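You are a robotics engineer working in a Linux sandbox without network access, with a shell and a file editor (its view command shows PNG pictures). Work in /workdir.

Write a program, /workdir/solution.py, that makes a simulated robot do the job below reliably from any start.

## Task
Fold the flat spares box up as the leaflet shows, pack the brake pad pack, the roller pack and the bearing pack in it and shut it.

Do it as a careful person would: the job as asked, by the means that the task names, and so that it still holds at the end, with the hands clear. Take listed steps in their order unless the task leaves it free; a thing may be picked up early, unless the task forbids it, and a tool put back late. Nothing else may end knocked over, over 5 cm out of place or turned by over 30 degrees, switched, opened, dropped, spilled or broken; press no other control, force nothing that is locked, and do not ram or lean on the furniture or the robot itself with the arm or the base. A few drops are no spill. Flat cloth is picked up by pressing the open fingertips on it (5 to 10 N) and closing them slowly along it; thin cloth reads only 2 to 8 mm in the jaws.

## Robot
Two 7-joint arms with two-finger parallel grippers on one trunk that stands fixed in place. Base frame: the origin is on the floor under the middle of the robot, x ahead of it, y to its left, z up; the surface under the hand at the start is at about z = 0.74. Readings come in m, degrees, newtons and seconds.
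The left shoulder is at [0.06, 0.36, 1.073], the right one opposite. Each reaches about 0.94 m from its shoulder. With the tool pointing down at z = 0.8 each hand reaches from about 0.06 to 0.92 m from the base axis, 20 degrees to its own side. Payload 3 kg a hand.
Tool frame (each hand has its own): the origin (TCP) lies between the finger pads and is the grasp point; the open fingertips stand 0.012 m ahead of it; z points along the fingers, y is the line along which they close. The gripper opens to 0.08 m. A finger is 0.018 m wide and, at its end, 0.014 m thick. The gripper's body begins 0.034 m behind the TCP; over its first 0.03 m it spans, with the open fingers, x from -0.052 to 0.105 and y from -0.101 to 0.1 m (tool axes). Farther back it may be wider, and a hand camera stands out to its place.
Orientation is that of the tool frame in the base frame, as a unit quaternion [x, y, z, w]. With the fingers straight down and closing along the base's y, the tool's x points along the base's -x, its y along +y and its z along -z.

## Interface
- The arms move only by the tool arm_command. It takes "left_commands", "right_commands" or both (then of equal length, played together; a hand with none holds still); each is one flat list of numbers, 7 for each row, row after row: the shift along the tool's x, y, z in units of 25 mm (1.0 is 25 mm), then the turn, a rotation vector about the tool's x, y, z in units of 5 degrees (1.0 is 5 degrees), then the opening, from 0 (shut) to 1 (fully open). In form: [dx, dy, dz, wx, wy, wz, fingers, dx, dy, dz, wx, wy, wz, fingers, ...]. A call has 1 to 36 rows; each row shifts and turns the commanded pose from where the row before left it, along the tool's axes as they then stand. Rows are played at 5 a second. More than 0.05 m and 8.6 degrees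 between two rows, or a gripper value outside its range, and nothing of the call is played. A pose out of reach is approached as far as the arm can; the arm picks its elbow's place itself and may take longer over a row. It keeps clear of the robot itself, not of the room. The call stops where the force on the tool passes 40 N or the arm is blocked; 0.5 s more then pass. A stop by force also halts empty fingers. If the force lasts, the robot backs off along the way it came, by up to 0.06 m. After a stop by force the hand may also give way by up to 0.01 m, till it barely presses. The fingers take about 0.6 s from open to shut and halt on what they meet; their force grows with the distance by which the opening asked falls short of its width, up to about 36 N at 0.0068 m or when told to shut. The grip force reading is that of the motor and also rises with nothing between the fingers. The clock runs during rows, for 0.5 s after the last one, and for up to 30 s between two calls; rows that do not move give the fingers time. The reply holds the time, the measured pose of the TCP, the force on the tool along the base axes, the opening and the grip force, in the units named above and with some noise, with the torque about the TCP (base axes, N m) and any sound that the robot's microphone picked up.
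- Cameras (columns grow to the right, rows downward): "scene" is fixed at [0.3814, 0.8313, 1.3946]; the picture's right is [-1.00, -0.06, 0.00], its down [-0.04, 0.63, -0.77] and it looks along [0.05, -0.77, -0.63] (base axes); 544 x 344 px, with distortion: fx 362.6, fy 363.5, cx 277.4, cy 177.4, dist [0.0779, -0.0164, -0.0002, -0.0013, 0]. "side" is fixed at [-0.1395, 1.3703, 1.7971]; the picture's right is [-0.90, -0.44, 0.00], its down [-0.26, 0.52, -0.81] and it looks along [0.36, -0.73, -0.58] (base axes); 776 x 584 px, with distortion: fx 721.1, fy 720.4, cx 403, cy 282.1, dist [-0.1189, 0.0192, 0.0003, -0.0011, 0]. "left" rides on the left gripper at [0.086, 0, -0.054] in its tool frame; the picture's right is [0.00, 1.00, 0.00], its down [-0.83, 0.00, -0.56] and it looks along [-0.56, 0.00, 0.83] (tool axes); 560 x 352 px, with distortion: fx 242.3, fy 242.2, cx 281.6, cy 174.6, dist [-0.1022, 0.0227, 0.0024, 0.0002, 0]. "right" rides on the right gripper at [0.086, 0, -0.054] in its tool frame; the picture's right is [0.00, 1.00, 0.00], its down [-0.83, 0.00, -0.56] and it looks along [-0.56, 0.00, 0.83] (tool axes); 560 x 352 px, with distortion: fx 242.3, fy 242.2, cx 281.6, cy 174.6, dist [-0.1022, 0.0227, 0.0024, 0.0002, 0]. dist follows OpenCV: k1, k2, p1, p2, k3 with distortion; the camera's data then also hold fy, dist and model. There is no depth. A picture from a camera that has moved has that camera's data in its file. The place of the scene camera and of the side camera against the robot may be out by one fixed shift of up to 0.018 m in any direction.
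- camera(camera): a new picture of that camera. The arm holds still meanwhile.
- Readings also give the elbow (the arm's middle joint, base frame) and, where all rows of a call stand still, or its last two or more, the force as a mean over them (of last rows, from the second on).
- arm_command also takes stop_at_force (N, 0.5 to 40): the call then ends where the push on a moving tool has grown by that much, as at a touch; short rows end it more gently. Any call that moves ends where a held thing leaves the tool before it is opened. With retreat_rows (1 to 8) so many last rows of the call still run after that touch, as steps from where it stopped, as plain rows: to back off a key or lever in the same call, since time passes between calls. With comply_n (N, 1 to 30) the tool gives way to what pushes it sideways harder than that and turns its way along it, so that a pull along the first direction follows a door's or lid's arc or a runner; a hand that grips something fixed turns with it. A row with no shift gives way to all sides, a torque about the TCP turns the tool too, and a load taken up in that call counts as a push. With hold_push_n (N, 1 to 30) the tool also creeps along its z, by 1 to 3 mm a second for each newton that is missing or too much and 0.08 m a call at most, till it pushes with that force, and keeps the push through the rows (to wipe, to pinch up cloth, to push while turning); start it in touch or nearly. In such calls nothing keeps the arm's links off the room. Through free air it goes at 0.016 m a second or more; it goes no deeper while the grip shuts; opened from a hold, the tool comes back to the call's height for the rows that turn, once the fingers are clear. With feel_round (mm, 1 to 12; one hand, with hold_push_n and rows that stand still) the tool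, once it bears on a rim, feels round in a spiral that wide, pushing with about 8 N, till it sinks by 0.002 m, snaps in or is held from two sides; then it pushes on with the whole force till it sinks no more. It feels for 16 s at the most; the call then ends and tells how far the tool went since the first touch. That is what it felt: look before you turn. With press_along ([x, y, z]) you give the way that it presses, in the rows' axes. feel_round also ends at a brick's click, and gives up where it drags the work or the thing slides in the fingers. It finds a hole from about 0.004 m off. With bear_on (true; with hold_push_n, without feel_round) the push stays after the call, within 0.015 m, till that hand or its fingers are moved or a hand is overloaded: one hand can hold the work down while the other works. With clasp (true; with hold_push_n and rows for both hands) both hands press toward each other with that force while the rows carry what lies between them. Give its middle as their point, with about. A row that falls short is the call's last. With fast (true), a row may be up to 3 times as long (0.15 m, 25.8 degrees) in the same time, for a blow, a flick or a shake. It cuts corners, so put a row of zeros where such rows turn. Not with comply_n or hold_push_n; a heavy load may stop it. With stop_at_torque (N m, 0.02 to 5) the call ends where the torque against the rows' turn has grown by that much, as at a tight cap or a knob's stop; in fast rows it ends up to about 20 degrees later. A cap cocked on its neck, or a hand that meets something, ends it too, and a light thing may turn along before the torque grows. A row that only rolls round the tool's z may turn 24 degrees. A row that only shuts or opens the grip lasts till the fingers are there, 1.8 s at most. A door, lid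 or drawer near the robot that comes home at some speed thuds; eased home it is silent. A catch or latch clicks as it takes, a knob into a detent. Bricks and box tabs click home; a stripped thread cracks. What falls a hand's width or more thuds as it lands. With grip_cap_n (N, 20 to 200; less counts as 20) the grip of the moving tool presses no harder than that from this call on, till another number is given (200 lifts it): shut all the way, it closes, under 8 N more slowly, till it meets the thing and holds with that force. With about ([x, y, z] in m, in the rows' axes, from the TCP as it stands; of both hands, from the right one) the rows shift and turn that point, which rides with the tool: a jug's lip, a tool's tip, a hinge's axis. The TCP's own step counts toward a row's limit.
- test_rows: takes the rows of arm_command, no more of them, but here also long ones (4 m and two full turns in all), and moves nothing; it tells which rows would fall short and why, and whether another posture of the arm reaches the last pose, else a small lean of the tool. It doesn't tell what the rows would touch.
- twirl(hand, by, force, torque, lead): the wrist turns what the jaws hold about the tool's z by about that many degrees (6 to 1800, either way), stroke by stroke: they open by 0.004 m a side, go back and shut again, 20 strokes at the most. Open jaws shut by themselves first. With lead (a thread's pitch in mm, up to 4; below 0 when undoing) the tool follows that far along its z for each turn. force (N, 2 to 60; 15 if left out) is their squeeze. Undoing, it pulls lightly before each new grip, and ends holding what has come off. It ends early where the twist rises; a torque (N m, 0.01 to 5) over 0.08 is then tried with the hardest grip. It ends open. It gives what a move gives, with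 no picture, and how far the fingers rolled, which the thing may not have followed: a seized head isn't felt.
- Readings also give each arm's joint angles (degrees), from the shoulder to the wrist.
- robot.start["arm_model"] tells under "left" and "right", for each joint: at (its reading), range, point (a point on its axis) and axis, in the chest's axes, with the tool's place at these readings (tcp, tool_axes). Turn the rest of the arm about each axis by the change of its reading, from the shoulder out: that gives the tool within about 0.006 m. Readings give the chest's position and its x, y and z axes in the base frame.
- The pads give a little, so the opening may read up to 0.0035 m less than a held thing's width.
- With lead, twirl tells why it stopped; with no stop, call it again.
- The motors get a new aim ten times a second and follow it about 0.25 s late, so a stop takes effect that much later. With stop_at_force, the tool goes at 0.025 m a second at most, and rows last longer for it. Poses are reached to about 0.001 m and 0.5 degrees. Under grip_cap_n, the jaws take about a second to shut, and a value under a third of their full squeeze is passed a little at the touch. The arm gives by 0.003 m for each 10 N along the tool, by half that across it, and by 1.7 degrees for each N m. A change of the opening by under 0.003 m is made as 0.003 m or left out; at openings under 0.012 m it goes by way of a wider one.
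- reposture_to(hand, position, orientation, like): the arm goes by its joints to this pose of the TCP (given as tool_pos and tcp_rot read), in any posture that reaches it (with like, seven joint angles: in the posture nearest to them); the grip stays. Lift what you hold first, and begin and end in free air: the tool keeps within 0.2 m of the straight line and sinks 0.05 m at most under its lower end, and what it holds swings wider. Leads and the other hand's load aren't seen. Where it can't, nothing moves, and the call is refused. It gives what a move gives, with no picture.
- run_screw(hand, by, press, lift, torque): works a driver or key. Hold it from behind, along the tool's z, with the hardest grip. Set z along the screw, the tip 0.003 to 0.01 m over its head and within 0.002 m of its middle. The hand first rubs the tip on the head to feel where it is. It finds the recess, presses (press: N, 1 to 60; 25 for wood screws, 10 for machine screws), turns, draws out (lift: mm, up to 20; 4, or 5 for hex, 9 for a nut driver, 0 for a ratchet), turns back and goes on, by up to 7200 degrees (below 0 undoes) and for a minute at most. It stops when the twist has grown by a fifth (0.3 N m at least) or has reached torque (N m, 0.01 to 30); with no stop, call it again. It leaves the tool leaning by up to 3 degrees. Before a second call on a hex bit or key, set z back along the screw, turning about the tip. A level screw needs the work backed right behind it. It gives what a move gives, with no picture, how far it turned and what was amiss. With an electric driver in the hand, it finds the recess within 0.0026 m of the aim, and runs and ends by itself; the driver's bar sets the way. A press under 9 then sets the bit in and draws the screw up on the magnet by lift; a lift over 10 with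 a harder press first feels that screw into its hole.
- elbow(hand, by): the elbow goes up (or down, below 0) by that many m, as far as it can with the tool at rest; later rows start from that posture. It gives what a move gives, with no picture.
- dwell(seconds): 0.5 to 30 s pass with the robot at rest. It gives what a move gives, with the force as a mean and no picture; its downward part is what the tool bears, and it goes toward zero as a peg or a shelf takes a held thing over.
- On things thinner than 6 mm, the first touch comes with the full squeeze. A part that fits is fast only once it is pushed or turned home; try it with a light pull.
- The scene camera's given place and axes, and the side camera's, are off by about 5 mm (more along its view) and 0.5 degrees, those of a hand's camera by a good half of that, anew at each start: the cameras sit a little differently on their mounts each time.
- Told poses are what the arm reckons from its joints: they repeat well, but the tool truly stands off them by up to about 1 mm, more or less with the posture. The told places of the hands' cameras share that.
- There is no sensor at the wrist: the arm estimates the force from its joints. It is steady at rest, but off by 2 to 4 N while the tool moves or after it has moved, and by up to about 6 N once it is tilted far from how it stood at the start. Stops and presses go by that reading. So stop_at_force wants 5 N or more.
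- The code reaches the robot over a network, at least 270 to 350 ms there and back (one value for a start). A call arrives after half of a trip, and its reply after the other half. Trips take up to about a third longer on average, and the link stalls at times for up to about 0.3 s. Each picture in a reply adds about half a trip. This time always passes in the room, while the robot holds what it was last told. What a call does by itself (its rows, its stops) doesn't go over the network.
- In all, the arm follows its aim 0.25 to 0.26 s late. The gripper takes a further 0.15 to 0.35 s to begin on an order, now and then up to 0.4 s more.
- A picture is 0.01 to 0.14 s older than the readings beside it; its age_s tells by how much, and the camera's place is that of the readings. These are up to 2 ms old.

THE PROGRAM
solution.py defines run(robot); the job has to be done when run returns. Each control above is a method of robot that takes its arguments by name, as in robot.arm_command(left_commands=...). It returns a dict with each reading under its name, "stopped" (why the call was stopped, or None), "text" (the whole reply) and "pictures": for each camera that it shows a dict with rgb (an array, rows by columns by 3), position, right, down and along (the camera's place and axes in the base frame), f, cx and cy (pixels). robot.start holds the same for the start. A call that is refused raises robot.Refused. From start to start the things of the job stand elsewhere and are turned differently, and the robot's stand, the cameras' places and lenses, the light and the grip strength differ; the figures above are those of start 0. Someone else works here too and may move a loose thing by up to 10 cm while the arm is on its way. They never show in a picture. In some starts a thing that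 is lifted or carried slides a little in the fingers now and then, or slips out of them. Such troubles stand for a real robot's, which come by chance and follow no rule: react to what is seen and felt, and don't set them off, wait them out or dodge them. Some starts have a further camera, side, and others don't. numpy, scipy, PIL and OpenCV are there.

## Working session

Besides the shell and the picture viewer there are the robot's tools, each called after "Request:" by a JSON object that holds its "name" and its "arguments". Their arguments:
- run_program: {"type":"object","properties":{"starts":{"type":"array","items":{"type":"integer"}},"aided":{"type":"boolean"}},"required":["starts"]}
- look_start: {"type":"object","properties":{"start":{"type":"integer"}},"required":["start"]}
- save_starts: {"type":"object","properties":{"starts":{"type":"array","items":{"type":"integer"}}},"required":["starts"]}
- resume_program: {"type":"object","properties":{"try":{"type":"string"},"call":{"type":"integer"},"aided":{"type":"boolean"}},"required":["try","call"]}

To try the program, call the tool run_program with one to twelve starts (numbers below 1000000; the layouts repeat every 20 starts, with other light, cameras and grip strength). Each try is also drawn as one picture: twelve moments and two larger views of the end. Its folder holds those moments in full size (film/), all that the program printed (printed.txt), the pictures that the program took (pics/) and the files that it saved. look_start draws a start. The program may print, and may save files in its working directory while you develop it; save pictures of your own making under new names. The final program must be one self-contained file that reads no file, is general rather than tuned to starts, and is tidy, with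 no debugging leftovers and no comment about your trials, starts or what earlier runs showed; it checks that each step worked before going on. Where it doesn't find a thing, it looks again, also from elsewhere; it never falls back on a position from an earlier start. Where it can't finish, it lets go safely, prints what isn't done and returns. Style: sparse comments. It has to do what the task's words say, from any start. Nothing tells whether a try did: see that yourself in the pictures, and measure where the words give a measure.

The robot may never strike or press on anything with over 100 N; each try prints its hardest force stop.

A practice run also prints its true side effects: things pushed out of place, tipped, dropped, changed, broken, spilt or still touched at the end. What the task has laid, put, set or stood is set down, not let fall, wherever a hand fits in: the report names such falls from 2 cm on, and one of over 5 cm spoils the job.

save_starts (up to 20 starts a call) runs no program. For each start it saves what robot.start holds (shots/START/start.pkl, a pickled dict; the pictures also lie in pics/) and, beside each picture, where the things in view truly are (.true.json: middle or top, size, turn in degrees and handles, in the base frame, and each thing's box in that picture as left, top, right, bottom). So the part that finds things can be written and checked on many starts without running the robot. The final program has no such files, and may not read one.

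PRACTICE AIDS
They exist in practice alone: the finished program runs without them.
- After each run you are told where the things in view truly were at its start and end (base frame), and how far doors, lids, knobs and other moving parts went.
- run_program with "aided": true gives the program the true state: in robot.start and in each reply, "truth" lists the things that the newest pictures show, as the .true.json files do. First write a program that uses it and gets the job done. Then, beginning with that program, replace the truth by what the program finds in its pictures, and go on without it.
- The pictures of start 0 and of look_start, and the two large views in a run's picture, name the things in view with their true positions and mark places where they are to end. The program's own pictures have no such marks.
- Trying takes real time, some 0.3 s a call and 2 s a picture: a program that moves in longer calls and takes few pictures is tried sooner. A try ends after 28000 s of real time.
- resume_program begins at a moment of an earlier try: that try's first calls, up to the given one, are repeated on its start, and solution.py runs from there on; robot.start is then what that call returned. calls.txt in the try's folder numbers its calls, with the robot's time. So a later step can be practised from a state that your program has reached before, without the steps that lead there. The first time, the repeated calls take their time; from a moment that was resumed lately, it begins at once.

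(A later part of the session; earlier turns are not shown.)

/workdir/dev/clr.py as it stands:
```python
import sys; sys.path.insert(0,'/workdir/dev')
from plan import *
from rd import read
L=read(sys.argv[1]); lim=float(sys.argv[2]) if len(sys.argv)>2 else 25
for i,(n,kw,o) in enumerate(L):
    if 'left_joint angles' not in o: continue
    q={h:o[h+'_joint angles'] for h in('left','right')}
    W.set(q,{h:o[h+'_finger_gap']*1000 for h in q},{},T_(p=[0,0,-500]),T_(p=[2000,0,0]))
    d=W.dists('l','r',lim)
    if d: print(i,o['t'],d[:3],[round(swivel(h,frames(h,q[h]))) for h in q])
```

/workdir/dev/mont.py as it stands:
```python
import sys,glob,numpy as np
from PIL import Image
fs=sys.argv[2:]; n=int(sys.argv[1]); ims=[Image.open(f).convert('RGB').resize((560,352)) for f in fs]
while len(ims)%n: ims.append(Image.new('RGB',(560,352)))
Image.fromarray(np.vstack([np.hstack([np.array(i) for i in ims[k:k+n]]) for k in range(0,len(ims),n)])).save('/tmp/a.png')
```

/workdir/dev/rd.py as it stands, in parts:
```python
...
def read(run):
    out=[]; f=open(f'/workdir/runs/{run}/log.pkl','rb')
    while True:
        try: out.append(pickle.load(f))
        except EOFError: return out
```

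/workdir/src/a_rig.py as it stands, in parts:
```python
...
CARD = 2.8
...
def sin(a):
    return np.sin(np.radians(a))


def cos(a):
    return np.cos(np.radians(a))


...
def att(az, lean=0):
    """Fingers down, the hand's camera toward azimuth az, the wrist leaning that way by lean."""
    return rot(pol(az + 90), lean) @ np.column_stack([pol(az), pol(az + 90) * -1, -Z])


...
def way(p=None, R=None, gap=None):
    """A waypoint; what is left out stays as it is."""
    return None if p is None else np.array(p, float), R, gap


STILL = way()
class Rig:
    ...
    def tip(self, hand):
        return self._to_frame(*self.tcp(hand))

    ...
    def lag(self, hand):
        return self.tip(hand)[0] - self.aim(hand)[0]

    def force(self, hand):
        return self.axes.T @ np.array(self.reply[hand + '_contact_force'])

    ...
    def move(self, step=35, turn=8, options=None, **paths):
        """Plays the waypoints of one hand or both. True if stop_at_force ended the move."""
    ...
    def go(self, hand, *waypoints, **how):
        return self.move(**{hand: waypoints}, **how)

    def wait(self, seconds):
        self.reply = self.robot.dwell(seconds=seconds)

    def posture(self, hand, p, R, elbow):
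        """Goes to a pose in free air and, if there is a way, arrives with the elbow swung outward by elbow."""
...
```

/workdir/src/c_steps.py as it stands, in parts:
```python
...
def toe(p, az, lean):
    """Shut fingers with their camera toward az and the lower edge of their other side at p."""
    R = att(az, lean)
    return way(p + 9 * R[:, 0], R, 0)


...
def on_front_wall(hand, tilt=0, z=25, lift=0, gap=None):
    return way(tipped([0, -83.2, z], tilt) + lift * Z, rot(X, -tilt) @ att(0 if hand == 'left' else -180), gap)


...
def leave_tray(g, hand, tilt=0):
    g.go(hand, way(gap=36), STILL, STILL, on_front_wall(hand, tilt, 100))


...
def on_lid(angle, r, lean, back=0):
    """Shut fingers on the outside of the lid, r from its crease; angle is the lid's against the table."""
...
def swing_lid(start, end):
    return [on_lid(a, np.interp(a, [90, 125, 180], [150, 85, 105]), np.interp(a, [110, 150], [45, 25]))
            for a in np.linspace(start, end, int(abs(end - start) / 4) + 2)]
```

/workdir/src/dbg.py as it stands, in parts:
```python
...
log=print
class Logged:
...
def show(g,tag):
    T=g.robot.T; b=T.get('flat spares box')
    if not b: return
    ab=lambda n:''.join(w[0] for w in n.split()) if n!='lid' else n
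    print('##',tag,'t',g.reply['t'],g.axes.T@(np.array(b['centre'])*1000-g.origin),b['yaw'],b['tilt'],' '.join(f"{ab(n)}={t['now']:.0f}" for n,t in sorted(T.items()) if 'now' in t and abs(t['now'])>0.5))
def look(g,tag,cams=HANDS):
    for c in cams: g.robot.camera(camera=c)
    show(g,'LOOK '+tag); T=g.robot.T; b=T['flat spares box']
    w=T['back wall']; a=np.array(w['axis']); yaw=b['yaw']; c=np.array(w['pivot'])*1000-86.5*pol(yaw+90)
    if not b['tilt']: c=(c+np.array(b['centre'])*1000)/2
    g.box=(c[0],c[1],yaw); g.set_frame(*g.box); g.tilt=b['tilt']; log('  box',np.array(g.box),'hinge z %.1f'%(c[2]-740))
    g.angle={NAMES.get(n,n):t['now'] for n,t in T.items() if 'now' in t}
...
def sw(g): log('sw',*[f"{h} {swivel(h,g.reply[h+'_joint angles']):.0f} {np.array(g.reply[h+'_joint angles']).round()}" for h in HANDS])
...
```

```bash
cd /workdir && tail -1 runs/063_start2/calls.txt; python3 dev/clr.py 063_start2 30; python3 - <<'E'
s=open('/tmp/r2.py').read()
open('/tmp/r.py','a').write(s[:s.index('def run')])
E
cat > /tmp/r2.py <<'E'
def peek(g,tag):
    g.robot.camera(camera='right'); g.robot.camera(camera='side'); show(g,tag); log('   ',g.lag('left'),g.force('left'),g.lag('right'),g.force('right'))
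def shut(g):
    th=g.angle['back wall']+g.angle['lid']
    g.go('right',way([0,-130,110],att(-90,15),0),toe(np.array([0,-100,35]),-90,20),toe(np.array([0,-89,35]),-90,20))
    p,R,_=on_lid(th-4,190,45); g.posture('left',p+60*Z,R,50); sw(g)
    g.go('left',way(p,R,0),on_lid(th-4,150,45),step=20); peek(g,'under')
    g.go('left',*swing_lid(th-4,90),step=20); peek(g,'90'); sw(g)
    g.go('left',*swing_lid(90,125),step=20); peek(g,'125')
    g.go('right',toe(np.array([0,-130,45]),-90,20),toe(np.array([0,-130,72]),-90,30))
    g.go('left',*swing_lid(125,145),step=20); peek(g,'145')
    g.go('left',*swing_lid(145,157),step=20); peek(g,'157'); sw(g)
def run(robot):
    g=Rig(Logged(robot)); look(g,'start'); shut(g)
E
cat src/a_rig.py src/c_steps.py src/dbg.py /tmp/r.py /tmp/r2.py > solution.py
```

```text
308 652.3 s camera
```

Request:
{"name": "resume_program", "arguments": {"try": "063_start2", "call": 308, "aided": true}}

```text
start 2: the program ran to its end; ended at 678 s after 20 calls; force stops 0; side effects: spares box lid is still touched; picture: runs/064_start2/film.png
truly, at the start (base frame, m): flat spares box middle [0.449, 0.109, 0.741], turned -1.0 degrees; brake pad pack middle [0.438, -0.238, 0.75], turned -107.0 degrees; flat spares box inside top [0.449, 0.111, 0.743], turned -1.0 degrees; roller pack middle [0.619, -0.097, 0.75], turned -84.0 degrees; bearing pack middle [0.553, -0.288, 0.749], turned -136.0 degrees; leaflet middle [0.822, 0.07, 0.873], turned -86.0 degrees; flat spares box right side middle [0.568, 0.108, 0.741], turned to 0.0 degrees (shut 90.0, open 0.0); flat spares box right back ear middle [0.569, 0.221, 0.741], turned to 0.0 degrees (shut 90.0, open 0.0); flat spares box right front ear middle [0.566, -0.004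, 0.741], turned to -0.0 degrees (shut 90.0, open 0.0); flat spares box right lid wing middle [0.559, 0.333, 0.741], turned to 0.0 degrees (shut 90.0, open 0.0); flat spares box inner wall middle [0.448, -0.063, 0.741], turned to -0.0 degrees (shut 90.0, open 0.0); flat spares box back wall middle [0.451, 0.223, 0.741], turned to -0.0 degrees (shut 90.0, open 0.0); flat spares box wall top middle [0.448, -0.034, 0.741], turned to -0.0 degrees (shut 90.0, open 0.0); flat spares box front wall middle [0.448, -0.004, 0.741], turned to -0.0 degrees (shut 90.0, open 0.0); flat spares box lid middle [0.452, 0.331, 0.741], turned to 0.0 degrees (shut 90.0, open 0.0); flat spares box left front ear middle [0.33, -0.002, 0.741], turned to -0.0 degrees (shut 90.0, open 0.0)
truly, at the end (base frame, m): flat spares box middle [0.481, -0.022, 0.741], turned 8.0 degrees; brake pad pack middle [0.512, -0.041, 0.753], turned -82.0 degrees; roller pack middle [0.443, -0.042, 0.753], turned -172.0 degrees; flat spares box lid middle [0.479, -0.01, 0.831], turned to 63.2 degrees (shut 90.0, open 0.0); flat spares box wall top middle [0.492, -0.105, 0.795], turned to 77.9 degrees (shut 90.0, open 0.0); flat spares box lid flap middle [0.492, -0.1, 0.854], turned to 61.9 degrees (shut 90.0, open 0.0); flat spares box front wall middle [0.493, -0.108, 0.768], turned to 89.6 degrees (shut 90.0, open 0.0); flat spares box inner wall middle [0.492, -0.101, 0.77], turned to 101.2 degrees (shut 90.0, open 0.0); flat spares box right front ear middle [0.554, -0.097, 0.769], turned to 89.6 degrees (shut 90.0, open 0.0); flat spares box right lid wing middle [0.567, -0.01, 0.814], turned to 90.0 degrees (shut 90.0, open 0.0); flat spares box left front ear middle [0.43, -0.113, 0.769], turned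 to 89.6 degrees (shut 90.0, open 0.0); flat spares box left lid wing middle [0.394, -0.033, 0.814], turned to 88.2 degrees (shut 90.0, open 0.0); flat spares box back wall middle [0.469, 0.063, 0.768], turned to 90.5 degrees (shut 90.0, open 0.0); flat spares box right back ear middle [0.532, 0.069, 0.769], turned to 90.1 degrees (shut 90.0, open 0.0); flat spares box left back ear middle [0.408, 0.051, 0.769], turned to 91.5 degrees (shut 90.0, open 0.0); flat spares box right side middle [0.572, -0.01, 0.768], turned to 88.9 degrees (shut 90.0, open 0.0)
truly, parts that move: flat spares box right side turns from 90 (shut) to 0 (open) degrees: 0 at the start, 0 to 88.9 on the way, 88.9 at the end; flat spares box right back ear turns from 90 (shut) to 0 (open) degrees: 0 at the start, 0 to 90.1 on the way, 90.1 at the end; flat spares box right front ear turns from 90 (shut) to 0 (open) degrees: -0 at the start, -0 to 89.6 on the way, 89.6 at the end; flat spares box right lid wing turns from 90 (shut) to 0 (open) degrees: 0 at the start, 0 to 90.1 on the way, 90 at the end; flat spares box inner wall turns from 90 (shut) to 0 (open) degrees: -0 at the start, -0 to 101.2 on the way, 101.2 at the end; flat spares box back wall turns from 90 (shut) to 0 (open) degrees: -0 at the start, -0 to 90.5 on the way, 90.5 at the end; flat spares box wall top turns from 90 (shut) to 0 (open) degrees: -0 at the start, -0 to 79.8 on the way, 77.9 at the end; flat spares box front wall turns from 90 (shut) to 0 (open) degrees: -0 at the start, -0 to 89.7 on the way, 89.6 at the end
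## LOOK start t 652.3 [481.  -9.   1.] 8.0 0 bw=32 iw=101 lbe=92 llw=88 ls=89 lid=-1 lf=62 rbe=88 rlw=90 rs=89 wt=78
  box [480.5  -9.3   8. ] hinge z 1.0
sw left 51 [-110.   51.   89.  162.  -14.   27.  -85.] right 45 [-43.  54.  57. 133. -63.  27. -36.]
## under t 660.8 [-0.5  0.4  1. ] 8.0 0 bw=32 fw=90 iw=101 lbe=92 lfe=90 llw=88 ls=89 lid=-1 lf=62 rbe=88 rfe=90 rlw=90 rs=89 wt=78
    [-0.2 -0.  -0.1] [-1.5  0.4 -0.5] [-0.4  0.3  0.5] [1.  0.7 0.8]
## 90 t 666.1 [-0.5  0.4  1. ] 8.0 0 bw=83 fw=90 iw=101 lbe=92 lfe=90 llw=88 ls=89 lid=6 lf=62 rbe=88 rfe=90 rlw=90 rs=89 wt=78
    [-0.   0.3 -0.8] [-1.3  0.7 -2. ] [-0.4  0.3  0.5] [ 2.5  0.5 -0.6]
sw left 43 [-71.  43.  89. 155.  -8.   6. -64.] right 45 [-43.  54.  57. 134. -63.  26. -36.]
## 125 t 669.9 [-0.6 -0.6  1. ] 8.0 0 bw=90 fw=90 iw=101 lbe=92 lfe=90 llw=88 ls=89 lid=34 lf=62 rbe=90 rfe=90 rlw=90 rs=89 wt=78
    [ 0.8  0.2 -0.2] [ 0.1  1.2 -0.1] [-0.4  0.3  0.5] [-0.5 -0.5 -0.3]
## 145 t 674.6 [ -1.  -10.6   1. ] 8.0 0 bw=90 fw=90 iw=101 lbe=92 lfe=90 llw=88 ls=89 lid=51 lf=62 rbe=90 rfe=90 rlw=90 rs=89 wt=78
    [-0.1  0.8 -0.6] [-1.4  2.2  1.3] [0.2 0.3 0.2] [ 0.7 -0.5  0.2]
## 157 t 677.4 [ -1.3 -12.6   1. ] 8.0 0 bw=90 fw=90 iw=101 lbe=92 lfe=90 llw=88 ls=89 lid=63 lf=62 rbe=90 rfe=90 rlw=90 rs=89 wt=78
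    [ 0.3  0.3 -0.4] [-1.7  2.  -0.1] [0.2 0.2 0.2] [0.6 0.1 0. ]
sw left 20 [ -7.  29.  43. 137.   1.   5. -53.] right 54 [-59.  59.  65. 138. -55.  28. -52.]
```

```bash
cd /workdir && tail -1 runs/064_start2/calls.txt; python3 dev/clr.py 064_start2 30; cat >> src/c_steps.py <<'E'


def on_flap(lid, flap, back=0):
    """Shut fingers on the outside of the flap; lid and flap are their angles against the table."""
    crease = np.array([0, 86.5 + 164 * cos(lid), 54.5 + 164 * sin(lid)])
    r = min(33, (crease[2] - 69) / -sin(flap))
    normal = np.array([0, sin(flap), -cos(flap)])
    return toe(crease + r * np.array([0, cos(flap), sin(flap)]) + normal * (CARD / 2 + back), -90, 30)
E
cat > /tmp/r2.py <<'E'
def peek(g,tag):
    g.robot.camera(camera='right'); g.robot.camera(camera='side'); show(g,tag); log('   ',g.lag('left'),g.force('left'),g.lag('right'),g.force('right'))
def run(robot):
    g=Rig(Logged(robot)); look(g,'start'); 
    g.go('left',*swing_lid(155,156)); f=156+g.angle['flap']
    g.go('right',way([0,-150,130]),on_flap(156,f,25),on_flap(156,f,5)); peek(g,'ready')
    g.go('right',*[on_flap(156,a) for a in np.linspace(f,240,5)]); peek(g,'240')
    g.go('right',*[on_flap(156,a) for a in np.linspace(240,266,5)]); peek(g,'266')
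    A=np.linspace(156,169,6)
    g.move(left=[swing_lid(a,a)[0] for a in A],right=[on_flap(a,min(272,a+110)) for a in A]); peek(g,'169')
    g.go('right',on_flap(169,272,15),way([0,-150,110])); peek(g,'free')
    g.go('left',*swing_lid(169,175),step=3); peek(g,'175')
    g.go('left',*swing_lid(175,180),step=3); peek(g,'180'); log(g.heard)
    g.go('left',*swing_lid(180,182),step=3); peek(g,'182'); log(g.heard); g.wait(8)
    g.go('left',*swing_lid(182,160),way([0,60,200])); peek(g,'off'); g.wait(20); peek(g,'later')
E
cat src/a_rig.py src/c_steps.py src/dbg.py /tmp/r.py /tmp/r2.py > solution.py
```

```text
328 678.2 s camera
```

Request:
{"name": "resume_program", "arguments": {"try": "064_start2", "call": 328, "aided": true}}

```text
start 2: the program ran to its end; ended at 737 s after 34 calls; force stops 0; side effects: none; picture: runs/065_start2/film.png
truly, at the start (base frame, m): flat spares box middle [0.449, 0.109, 0.741], turned -1.0 degrees; brake pad pack middle [0.438, -0.238, 0.75], turned -107.0 degrees; flat spares box inside top [0.449, 0.111, 0.743], turned -1.0 degrees; roller pack middle [0.619, -0.097, 0.75], turned -84.0 degrees; bearing pack middle [0.553, -0.288, 0.749], turned -136.0 degrees; leaflet middle [0.822, 0.07, 0.873], turned -86.0 degrees; flat spares box right side middle [0.568, 0.108, 0.741], turned to 0.0 degrees (shut 90.0, open 0.0); flat spares box right back ear middle [0.569, 0.221, 0.741], turned to 0.0 degrees (shut 90.0, open 0.0); flat spares box right front ear middle [0.566, -0.004, 0.741], turned to -0.0 degrees (shut 90.0, open 0.0); flat spares box right lid wing middle [0.559, 0.333, 0.741], turned to 0.0 degrees (shut 90.0, open 0.0); flat spares box inner wall middle [0.448, -0.063, 0.741], turned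 to -0.0 degrees (shut 90.0, open 0.0); flat spares box back wall middle [0.451, 0.223, 0.741], turned to -0.0 degrees (shut 90.0, open 0.0); flat spares box wall top middle [0.448, -0.034, 0.741], turned to -0.0 degrees (shut 90.0, open 0.0); flat spares box front wall middle [0.448, -0.004, 0.741], turned to -0.0 degrees (shut 90.0, open 0.0); flat spares box lid middle [0.452, 0.331, 0.741], turned to 0.0 degrees (shut 90.0, open 0.0); flat spares box left front ear middle [0.33, -0.002, 0.741], turned to -0.0 degrees (shut 90.0, open 0.0)
truly, at the end (base frame, m): flat spares box middle [0.48, -0.025, 0.741], turned 8.0 degrees; flat spares box wall top middle [0.492, -0.108, 0.795], turned to 77.9 degrees (shut 90.0, open 0.0); flat spares box front wall middle [0.492, -0.111, 0.768], turned to 89.6 degrees (shut 90.0, open 0.0); flat spares box inner wall middle [0.491, -0.104, 0.77], turned to 101.2 degrees (shut 90.0, open 0.0); flat spares box lid middle [0.48, -0.019, 0.792], turned to 93.1 degrees (shut 90.0, open 0.0); flat spares box back wall middle [0.469, 0.061, 0.768], turned to 88.5 degrees (shut 90.0, open 0.0); flat spares box right lid wing middle [0.566, -0.01, 0.771], turned to 89.8 degrees (shut 90.0, open 0.0); flat spares box right side middle [0.571, -0.013, 0.768], turned to 89.5 degrees (shut 90.0, open 0.0); flat spares box left lid wing middle [0.393, -0.033, 0.771], turned to 88.2 degrees (shut 90.0, open 0.0); flat spares box left side middle [0.39, -0.037, 0.768], turned to 89.5 degrees (shut 90.0, open 0.0); leaflet middle [0.822, 0.07, 0.873], turned -86.0 degrees
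truly, parts that move: flat spares box right side turns from 90 (shut) to 0 (open) degrees: 0 at the start, 0 to 89.5 on the way, 89.5 at the end; flat spares box right back ear turns from 90 (shut) to 0 (open) degrees: 0 at the start, 0 to 90.1 on the way, 89.5 at the end; flat spares box right front ear turns from 90 (shut) to 0 (open) degrees: -0 at the start, -0 to 89.6 on the way, 89.6 at the end; flat spares box right lid wing turns from 90 (shut) to 0 (open) degrees: 0 at the start, 0 to 90 on the way, 89.8 at the end; flat spares box inner wall turns from 90 (shut) to 0 (open) degrees: -0 at the start, -0 to 101.2 on the way, 101.2 at the end; flat spares box back wall turns from 90 (shut) to 0 (open) degrees: -0 at the start, -0 to 90.5 on the way, 88.5 at the end; flat spares box wall top turns from 90 (shut) to 0 (open) degrees: -0 at the start, -0 to 78.2 on the way, 77.9 at the end; flat spares box front wall turns from 90 (shut) to 0 (open) degrees: -0 at the start, -0 to 89.6 on the way, 89.6 at the end
## LOOK start t 678.2 [481. -22.   1.] 8.0 0 bw=90 fw=90 iw=101 lbe=92 lfe=90 llw=88 ls=89 lid=63 lf=62 rbe=90 rfe=90 rlw=90 rs=89 wt=78
  box [481.  -22.3   8. ] hinge z 1.0
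## ready t 682.3 [-0.8 -5.6  1. ] 8.0 0 bw=90 fw=90 iw=101 lbe=92 lfe=90 llw=88 ls=89 lid=65 lf=62 rbe=90 rfe=90 rlw=90 rs=89 wt=78
    [-0.3  0.2 -0.6] [-1.2  0.3  1. ] [0.1 0.4 0.1] [0.7 0.  0.4]
## 240 t 685.0 [-1.8 -5.5  1. ] 8.0 0 bw=85 fw=90 iw=101 lbe=89 lfe=90 llw=88 ls=89 lid=71 lf=83 rbe=89 rfe=90 rlw=90 rs=89 wt=78
    [-0.4 -0.  -0.8] [-0.6  0.6  0.4] [-0.1  0.3  0.1] [ 0.7 -0.4  1.3]
## 266 t 687.9 [-0.7 -4.6  1. ] 8.0 0 bw=85 fw=90 iw=101 lbe=89 lfe=90 llw=88 ls=89 lid=71 lf=107 rbe=89 rfe=90 rlw=90 rs=89 wt=78
    [-0.3  0.3 -0.6] [-0.9  1.4  1. ] [ 0.2 -0.4 -0.1] [ 0.2 -3.2  0.3]
## 169 t 690.9 [-1.4 -2.5  1. ] 8.0 0 bw=88 fw=90 iw=101 lbe=90 lfe=90 llw=88 ls=89 lid=81 lf=99 rbe=90 rfe=90 rlw=90 rs=89 wt=78
    [-0.   0.5  0.8] [-1.   4.7  3.2] [-0.1 -1.  -0.9] [ 0.2 -2.9 -0.1]
## free t 693.2 [-1.4 -2.5  1. ] 8.0 0 bw=87 fw=90 iw=101 lbe=90 lfe=90 llw=88 ls=89 lid=83 lf=92 rbe=90 rfe=90 rlw=90 rs=89 wt=78
    [-0.6  0.3 -0.7] [-0.9  2.4 -0.2] [ 0.   0.3 -0.9] [ 0.4  0.9 -0.3]
## 175 t 696.0 [-1.4 -2.5  1. ] 8.0 0 bw=88 fw=90 iw=101 lbe=90 lfe=90 llw=88 ls=89 lid=87 lf=92 rbe=90 rfe=90 rlw=90 rs=89 wt=78
    [-0.4 -0.2 -0. ] [-1.2  1.3  0.7] [ 0.   0.3 -0.8] [0.3 1.2 0.3]
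## 180 t 698.7 [-1.4 -2.5  1. ] 8.0 0 bw=89 fw=90 iw=101 lbe=90 lfe=90 llw=88 ls=89 lid=91 lf=89 rbe=90 rfe=90 rlw=90 rs=89 wt=78
    [0.  0.2 0.4] [-1.1  0.6  1.5] [ 0.1  0.4 -0.8] [0.4 1.1 0.3]

## 182 t 701.1 [-1.4 -2.5  1. ] 8.0 0 bw=89 fw=90 iw=101 lbe=90 lfe=90 llw=88 ls=90 lid=92 lf=89 rbe=90 rfe=90 rlw=90 rs=90 wt=78
    [-0.1  0.5  1.7] [-2.   0.6  5.2] [ 0.   0.4 -0.8] [0.1 1.1 0.4]

## off t 714.1 [-1.4 -2.5  1. ] 8.0 0 bw=88 fw=90 iw=101 lbe=90 lfe=90 llw=88 ls=90 lid=93 lf=89 rbe=90 rfe=90 rlw=90 rs=90 wt=78
    [-0.5 -1.  -0.2] [-0.6  0.6 -1.6] [ 0.   0.5 -0.8] [1.2 0.9 0.2]
## later t 735.9 [-1.4 -2.5  1. ] 8.0 0 bw=88 fw=90 iw=101 lbe=90 lfe=90 llw=88 ls=90 lid=93 lf=89 rbe=90 rfe=90 rlw=90 rs=90 wt=78
    [-0.2 -0.9 -0.2] [-0.6  0.6 -1.6] [ 0.   0.5 -0.8] [1.3 1.3 0.3]
```

View /workdir/runs/065_start2/film.png

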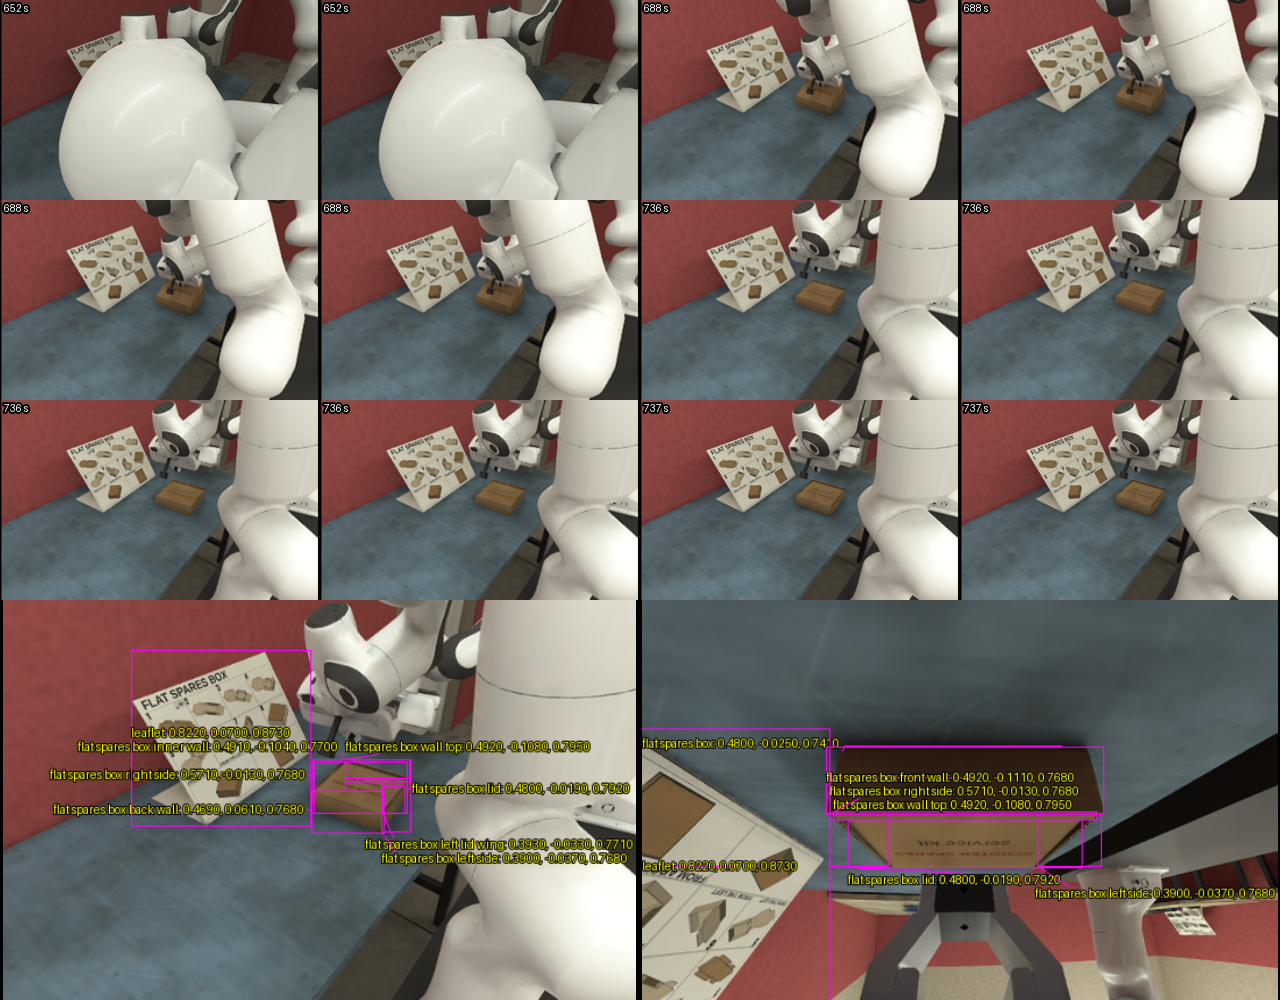

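```bash
cd /workdir && cp /tmp/r2.py /tmp/shut2.py; cat > /tmp/r2.py <<'E'
def peek(g,tag):
    g.robot.camera(camera='right'); show(g,tag); log('   ',g.tip('right')[0],g.force('right'),g.heard)
def run(robot):
    g=Rig(Logged(robot)); look(g,'start'); 
    g.go('right',way([0,-83,100],att(-90),0),way([0,-83,62])); peek(g,'over')
    for z in (56,53,50,47):
        g.go('right',way([0,-83,z]),STILL,step=1.5); peek(g,z)
    g.wait(10); peek(g,'held'); g.go('right',way([0,-83,70]),step=3); peek(g,'off'); g.wait(20); peek(g,'later')
    g.go('right',way([0,-83,100],att(-180),40),on_front_wall('right')); 
    for gap in (11,9.5,9,8):
        g.go('right',way(gap=14),STILL,way(gap=gap),STILL,STILL); peek(g,gap); log(g.gap('right'),g.reply['right_grip_force'])
    leave_tray(g,'right'); peek(g,'left')
E
cat src/a_rig.py src/c_steps.py src/dbg.py /tmp/r.py /tmp/r2.py > solution.py
```

```text
(no output)
```

Request:
{"name": "resume_program", "arguments": {"try": "063_start2", "call": 308, "aided": true}}

```text
start 2: the program ran to its end; ended at 718 s after 29 calls; force stops 0; side effects: none; picture: runs/066_start2/film.png
truly, at the start (base frame, m): flat spares box middle [0.449, 0.109, 0.741], turned -1.0 degrees; brake pad pack middle [0.438, -0.238, 0.75], turned -107.0 degrees; flat spares box inside top [0.449, 0.111, 0.743], turned -1.0 degrees; roller pack middle [0.619, -0.097, 0.75], turned -84.0 degrees; bearing pack middle [0.553, -0.288, 0.749], turned -136.0 degrees; leaflet middle [0.822, 0.07, 0.873], turned -86.0 degrees; flat spares box right side middle [0.568, 0.108, 0.741], turned to 0.0 degrees (shut 90.0, open 0.0); flat spares box right back ear middle [0.569, 0.221, 0.741], turned to 0.0 degrees (shut 90.0, open 0.0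); flat spares box right front ear middle [0.566, -0.004, 0.741], turned to -0.0 degrees (shut 90.0, open 0.0); flat spares box right lid wing middle [0.559, 0.333, 0.741], turned to 0.0 degrees (shut 90.0, open 0.0); flat spares box inner wall middle [0.448, -0.063, 0.741], turned to -0.0 degrees (shut 90.0, open 0.0); flat spares box back wall middle [0.451, 0.223, 0.741], turned to -0.0 degrees (shut 90.0, open 0.0); flat spares box wall top middle [0.448, -0.034, 0.741], turned to -0.0 degrees (shut 90.0, open 0.0); flat spares box front wall middle [0.448, -0.004, 0.741], turned to -0.0 degrees (shut 90.0, open 0.0); flat spares box lid middle [0.452, 0.331, 0.741], turned to 0.0 degrees (shut 90.0, open 0.0); flat spares box left front ear middle [0.33, -0.002, 0.741], turned to -0.0 degrees (shut 90.0, open 0.0)
truly, at the end (base frame, m): flat spares box middle [0.481, -0.009, 0.741], turned 8.0 degrees; brake pad pack middle [0.513, -0.029, 0.753], turned -82.0 degrees; flat spares box inside top [0.481, -0.007, 0.743], turned 8.0 degrees; roller pack middle [0.443, -0.03, 0.753], turned -171.0 degrees; bearing pack middle [0.476, 0.038, 0.752], turned -82.0 degrees; flat spares box wall top middle [0.493, -0.091, 0.795], turned to 80.8 degrees (shut 90.0, open 0.0); flat spares box inner wall middle [0.492, -0.088, 0.769], turned to 98.3 degrees (shut 90.0, open 0.0); flat spares box front wall middle [0.493, -0.095, 0.768], turned to 89.5 degrees (shut 90.0, open 0.0); flat spares box left front ear middle [0.431, -0.1, 0.768], turned to 89.6 degrees (shut 90.0, open 0.0); flat spares box right front ear middle [0.555, -0.083, 0.768], turned to 89.6 degrees (shut 90.0, open 0.0); flat spares box lid flap middle [0.443, 0.257, 0.877], turned to 62.3 degrees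 (shut 90.0, open 0.0); flat spares box left side middle [0.39, -0.022, 0.768], turned to 89.1 degrees (shut 90.0, open 0.0); flat spares box right side middle [0.572, 0.004, 0.768], turned to 89.1 degrees (shut 90.0, open 0.0); flat spares box left back ear middle [0.408, 0.064, 0.768], turned to 91.5 degrees (shut 90.0, open 0.0); flat spares box right back ear middle [0.531, 0.083, 0.768], turned to 87.8 degrees (shut 90.0, open 0.0); flat spares box back wall middle [0.466, 0.099, 0.756], turned to 32.5 degrees (shut 90.0, open 0.0)
truly, parts that move: flat spares box right side turns from 90 (shut) to 0 (open) degrees: 0 at the start, 0 to 89.1 on the way, 89.1 at the end; flat spares box right back ear turns from 90 (shut) to 0 (open) degrees: 0 at the start, 0 to 87.9 on the way, 87.8 at the end; flat spares box right front ear turns from 90 (shut) to 0 (open) degrees: -0 at the start, -0 to 90.1 on the way, 89.6 at the end; flat spares box right lid wing turns from 90 (shut) to 0 (open) degrees: 0 at the start, 0 to 90 on the way, 90 at the end; flat spares box inner wall turns from 90 (shut) to 0 (open) degrees: -0 at the start, -0 to 100.9 on the way, 98.3 at the end; flat spares box back wall turns from 90 (shut) to 0 (open) degrees: -0 at the start, -0 to 32.5 on the way, 32.5 at the end; flat spares box wall top turns from 90 (shut) to 0 (open) degrees: -0 at the start, -0 to 86.1 on the way, 80.8 at the end; flat spares box front wall turns from 90 (shut) to 0 (open) degrees: -0 at the start, -0 to 90.5 on the way, 89.5 at the end
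## LOOK start t 652.3 [481.  -9.   1.] 8.0 0 bw=32 iw=101 lbe=92 llw=88 ls=89 lid=-1 lf=62 rbe=88 rlw=90 rs=89 wt=78
  box [480.5  -9.3   8. ] hinge z 1.0
## over t 655.4 [0.5 0.3 1. ] 8.0 0 bw=32 fw=90 iw=101 lbe=92 lfe=90 llw=88 ls=89 lid=-1 lf=62 rbe=88 rfe=90 rlw=90 rs=89 wt=78
    [ -0.3 -82.7  62.3] [0.9 0.8 0.1] 
## 56 t 657.7 [0.5 0.3 1. ] 8.0 0 bw=32 fw=90 iw=101 lbe=92 lfe=90 llw=88 ls=89 lid=-1 lf=62 rbe=88 rfe=90 rlw=90 rs=89 wt=78
    [  0.2 -83.2  57.3] [ 0.6 -0.5  2. ] 
## 53 t 659.6 [0.5 0.3 1. ] 8.0 0 bw=32 fw=90 iw=101 lbe=92 lfe=90 llw=88 ls=89 lid=-1 lf=62 rbe=88 rfe=90 rlw=90 rs=89 wt=78
    [  0.2 -82.7  56.9] [-0.9 -0.7 10.2] 
## 50 t 661.5 [0.5 0.3 1. ] 8.0 0 bw=32 fw=90 iw=101 lbe=92 lfe=90 llw=88 ls=89 lid=-1 lf=62 rbe=88 rfe=90 rlw=90 rs=89 wt=78
    [  0.2 -82.4  57. ] [-2.4 -3.  15.4] 
## 47 t 663.5 [0.5 0.3 1. ] 8.0 0 bw=32 fw=90 iw=95 lbe=92 lfe=90 llw=88 ls=89 lid=-1 lf=62 rbe=88 rfe=90 rlw=90 rs=89 wt=84
    [  0.4 -82.2  56.3] [-5.7 -3.  23.2] 
## held t 674.7 [0.5 0.3 1. ] 8.0 0 bw=32 fw=90 iw=94 lbe=92 lfe=90 llw=88 ls=89 lid=-1 lf=62 rbe=88 rfe=90 rlw=90 rs=89 wt=86
    [  1.  -82.   56.3] [-4.1 -2.4 23. ] 
## off t 677.7 [0.5 0.3 1. ] 8.0 0 bw=32 fw=90 iw=94 lbe=92 lfe=90 llw=88 ls=89 lid=-1 lf=62 rbe=88 rfe=90 rlw=90 rs=89 wt=86
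    [  0.1 -82.6  70.9] [ 1.8 -0.3 -0.1] 
## later t 698.9 [0.5 0.3 1. ] 8.0 0 bw=32 fw=90 iw=94 lbe=92 lfe=90 llw=88 ls=89 lid=-1 lf=62 rbe=88 rfe=90 rlw=90 rs=89 wt=86
    [  0.1 -82.4  70.8] [ 1.6 -0.5  0.2] 
## 11 t 706.0 [0.5 0.3 1. ] 8.0 0 bw=32 fw=90 iw=94 lbe=92 lfe=90 llw=88 ls=89 lid=-1 lf=62 rbe=88 rfe=90 rlw=90 rs=89 wt=86
    [  0.2 -83.1  25.8] [1.5 0.6 0.2] 
11.2 0.0
## 9.5 t 709.3 [0.5 0.3 1. ] 8.0 0 bw=32 fw=90 iw=95 lbe=92 lfe=90 llw=88 ls=89 lid=-1 lf=62 rbe=88 rfe=90 rlw=90 rs=89 wt=84
    [  0.2 -83.1  25.8] [1.5 0.4 0.3] 
9.9 3.6
## 9 t 712.2 [0.5 0.3 1. ] 8.0 0 bw=32 fw=90 iw=97 lbe=92 lfe=90 llw=88 ls=89 lid=-1 lf=62 rbe=88 rfe=90 rlw=90 rs=89 wt=84
    [  0.1 -82.8  25.8] [ 1.7 -0.1 -0.9] 
9.4 32.2
## 8 t 714.7 [0.5 0.3 1. ] 8.0 0 bw=32 fw=90 iw=98 lbe=92 lfe=90 llw=88 ls=89 lid=-1 lf=62 rbe=88 rfe=90 rlw=90 rs=89 wt=82
    [  0.1 -82.9  25.8] [ 1.3 -0.7 -0.1] 
9.4 18.3
## left t 717.6 [0.5 0.3 1. ] 8.0 0 bw=32 fw=90 iw=98 lbe=92 lfe=90 llw=88 ls=89 lid=-1 lf=62 rbe=88 rfe=90 rlw=90 rs=89 wt=81
    [ -0.7 -82.8 101. ] [-0.2  0.6 -0.8]
```

```bash
cd /workdir && for r in 049 050 051 052 053 054 055 056 057 058 059 060 061 062 063 064 065; do echo $r $(ls runs/${r}_start2/pics/*.png 2>/dev/null | wc -l) $(grep -c LOOK runs/${r}_start2/printed.txt); done; python3 dev/mont.py 3 shots/{0,1,3,4,5,6,7,8,9}/pics/000_left.png
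```

```text
049 22 9
050 12 6
051 2 1
052 11 1
053 10 1
054 5 2
055 7 2
056 30 13
057 3 1
058 3 1
059 2 1
060 2 1
061 14 6
062 18 7
063 25 9
064 13 1
065 23 1
```

View /tmp/a.png

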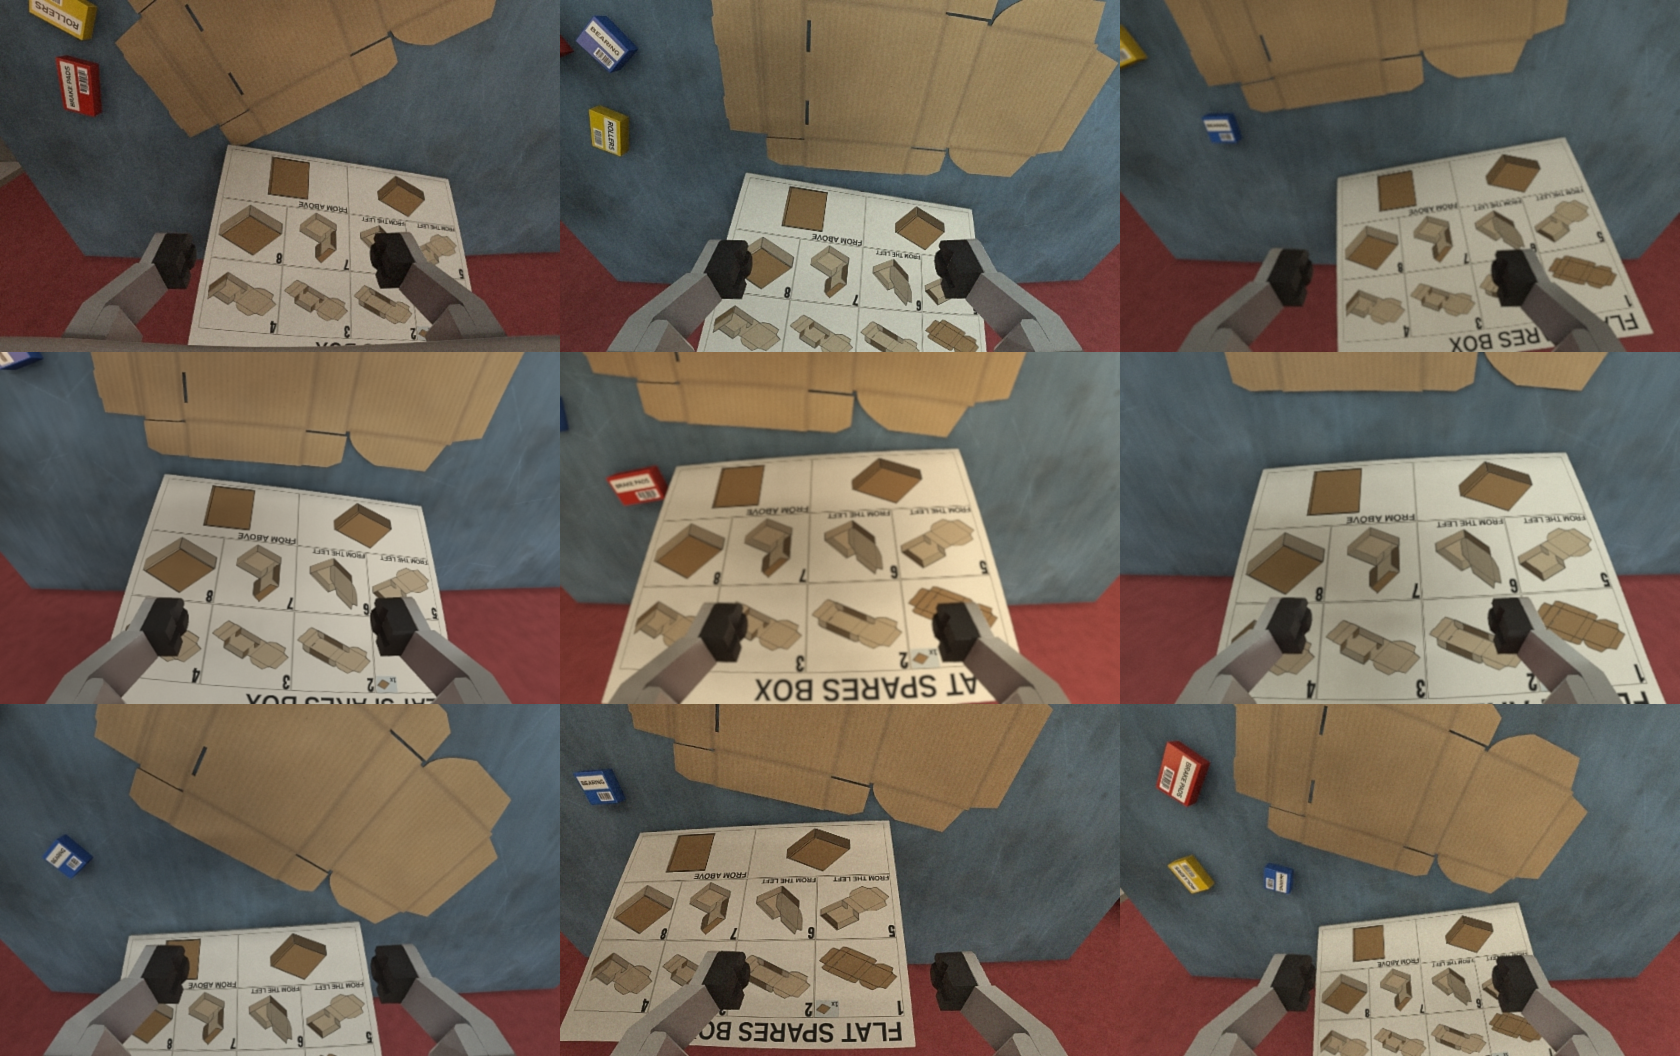

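```bash
cd /workdir && ls runs/056_start2/pics/*.png | xargs -n1 basename | tr '\n' ' '; python3 dev/mont.py 3 $(ls runs/056_start2/pics/*.png | sed -n '1,2p;5,7p;10,13p;24,26p')
```

```text
030_right.png 031_left.png 032_right.png 036_left.png 037_right.png 058_left.png 064_left.png 065_right.png 072_left.png 073_right.png 089_right.png 095_left.png 096_right.png 100_left.png 101_right.png 112_left.png 113_right.png 120_left.png 121_right.png 126_left.png 127_right.png 134_left.png 135_right.png 142_left.png 143_right.png 167_right.png 172_left.png 173_right.png 185_left.png 186_right.png 
```

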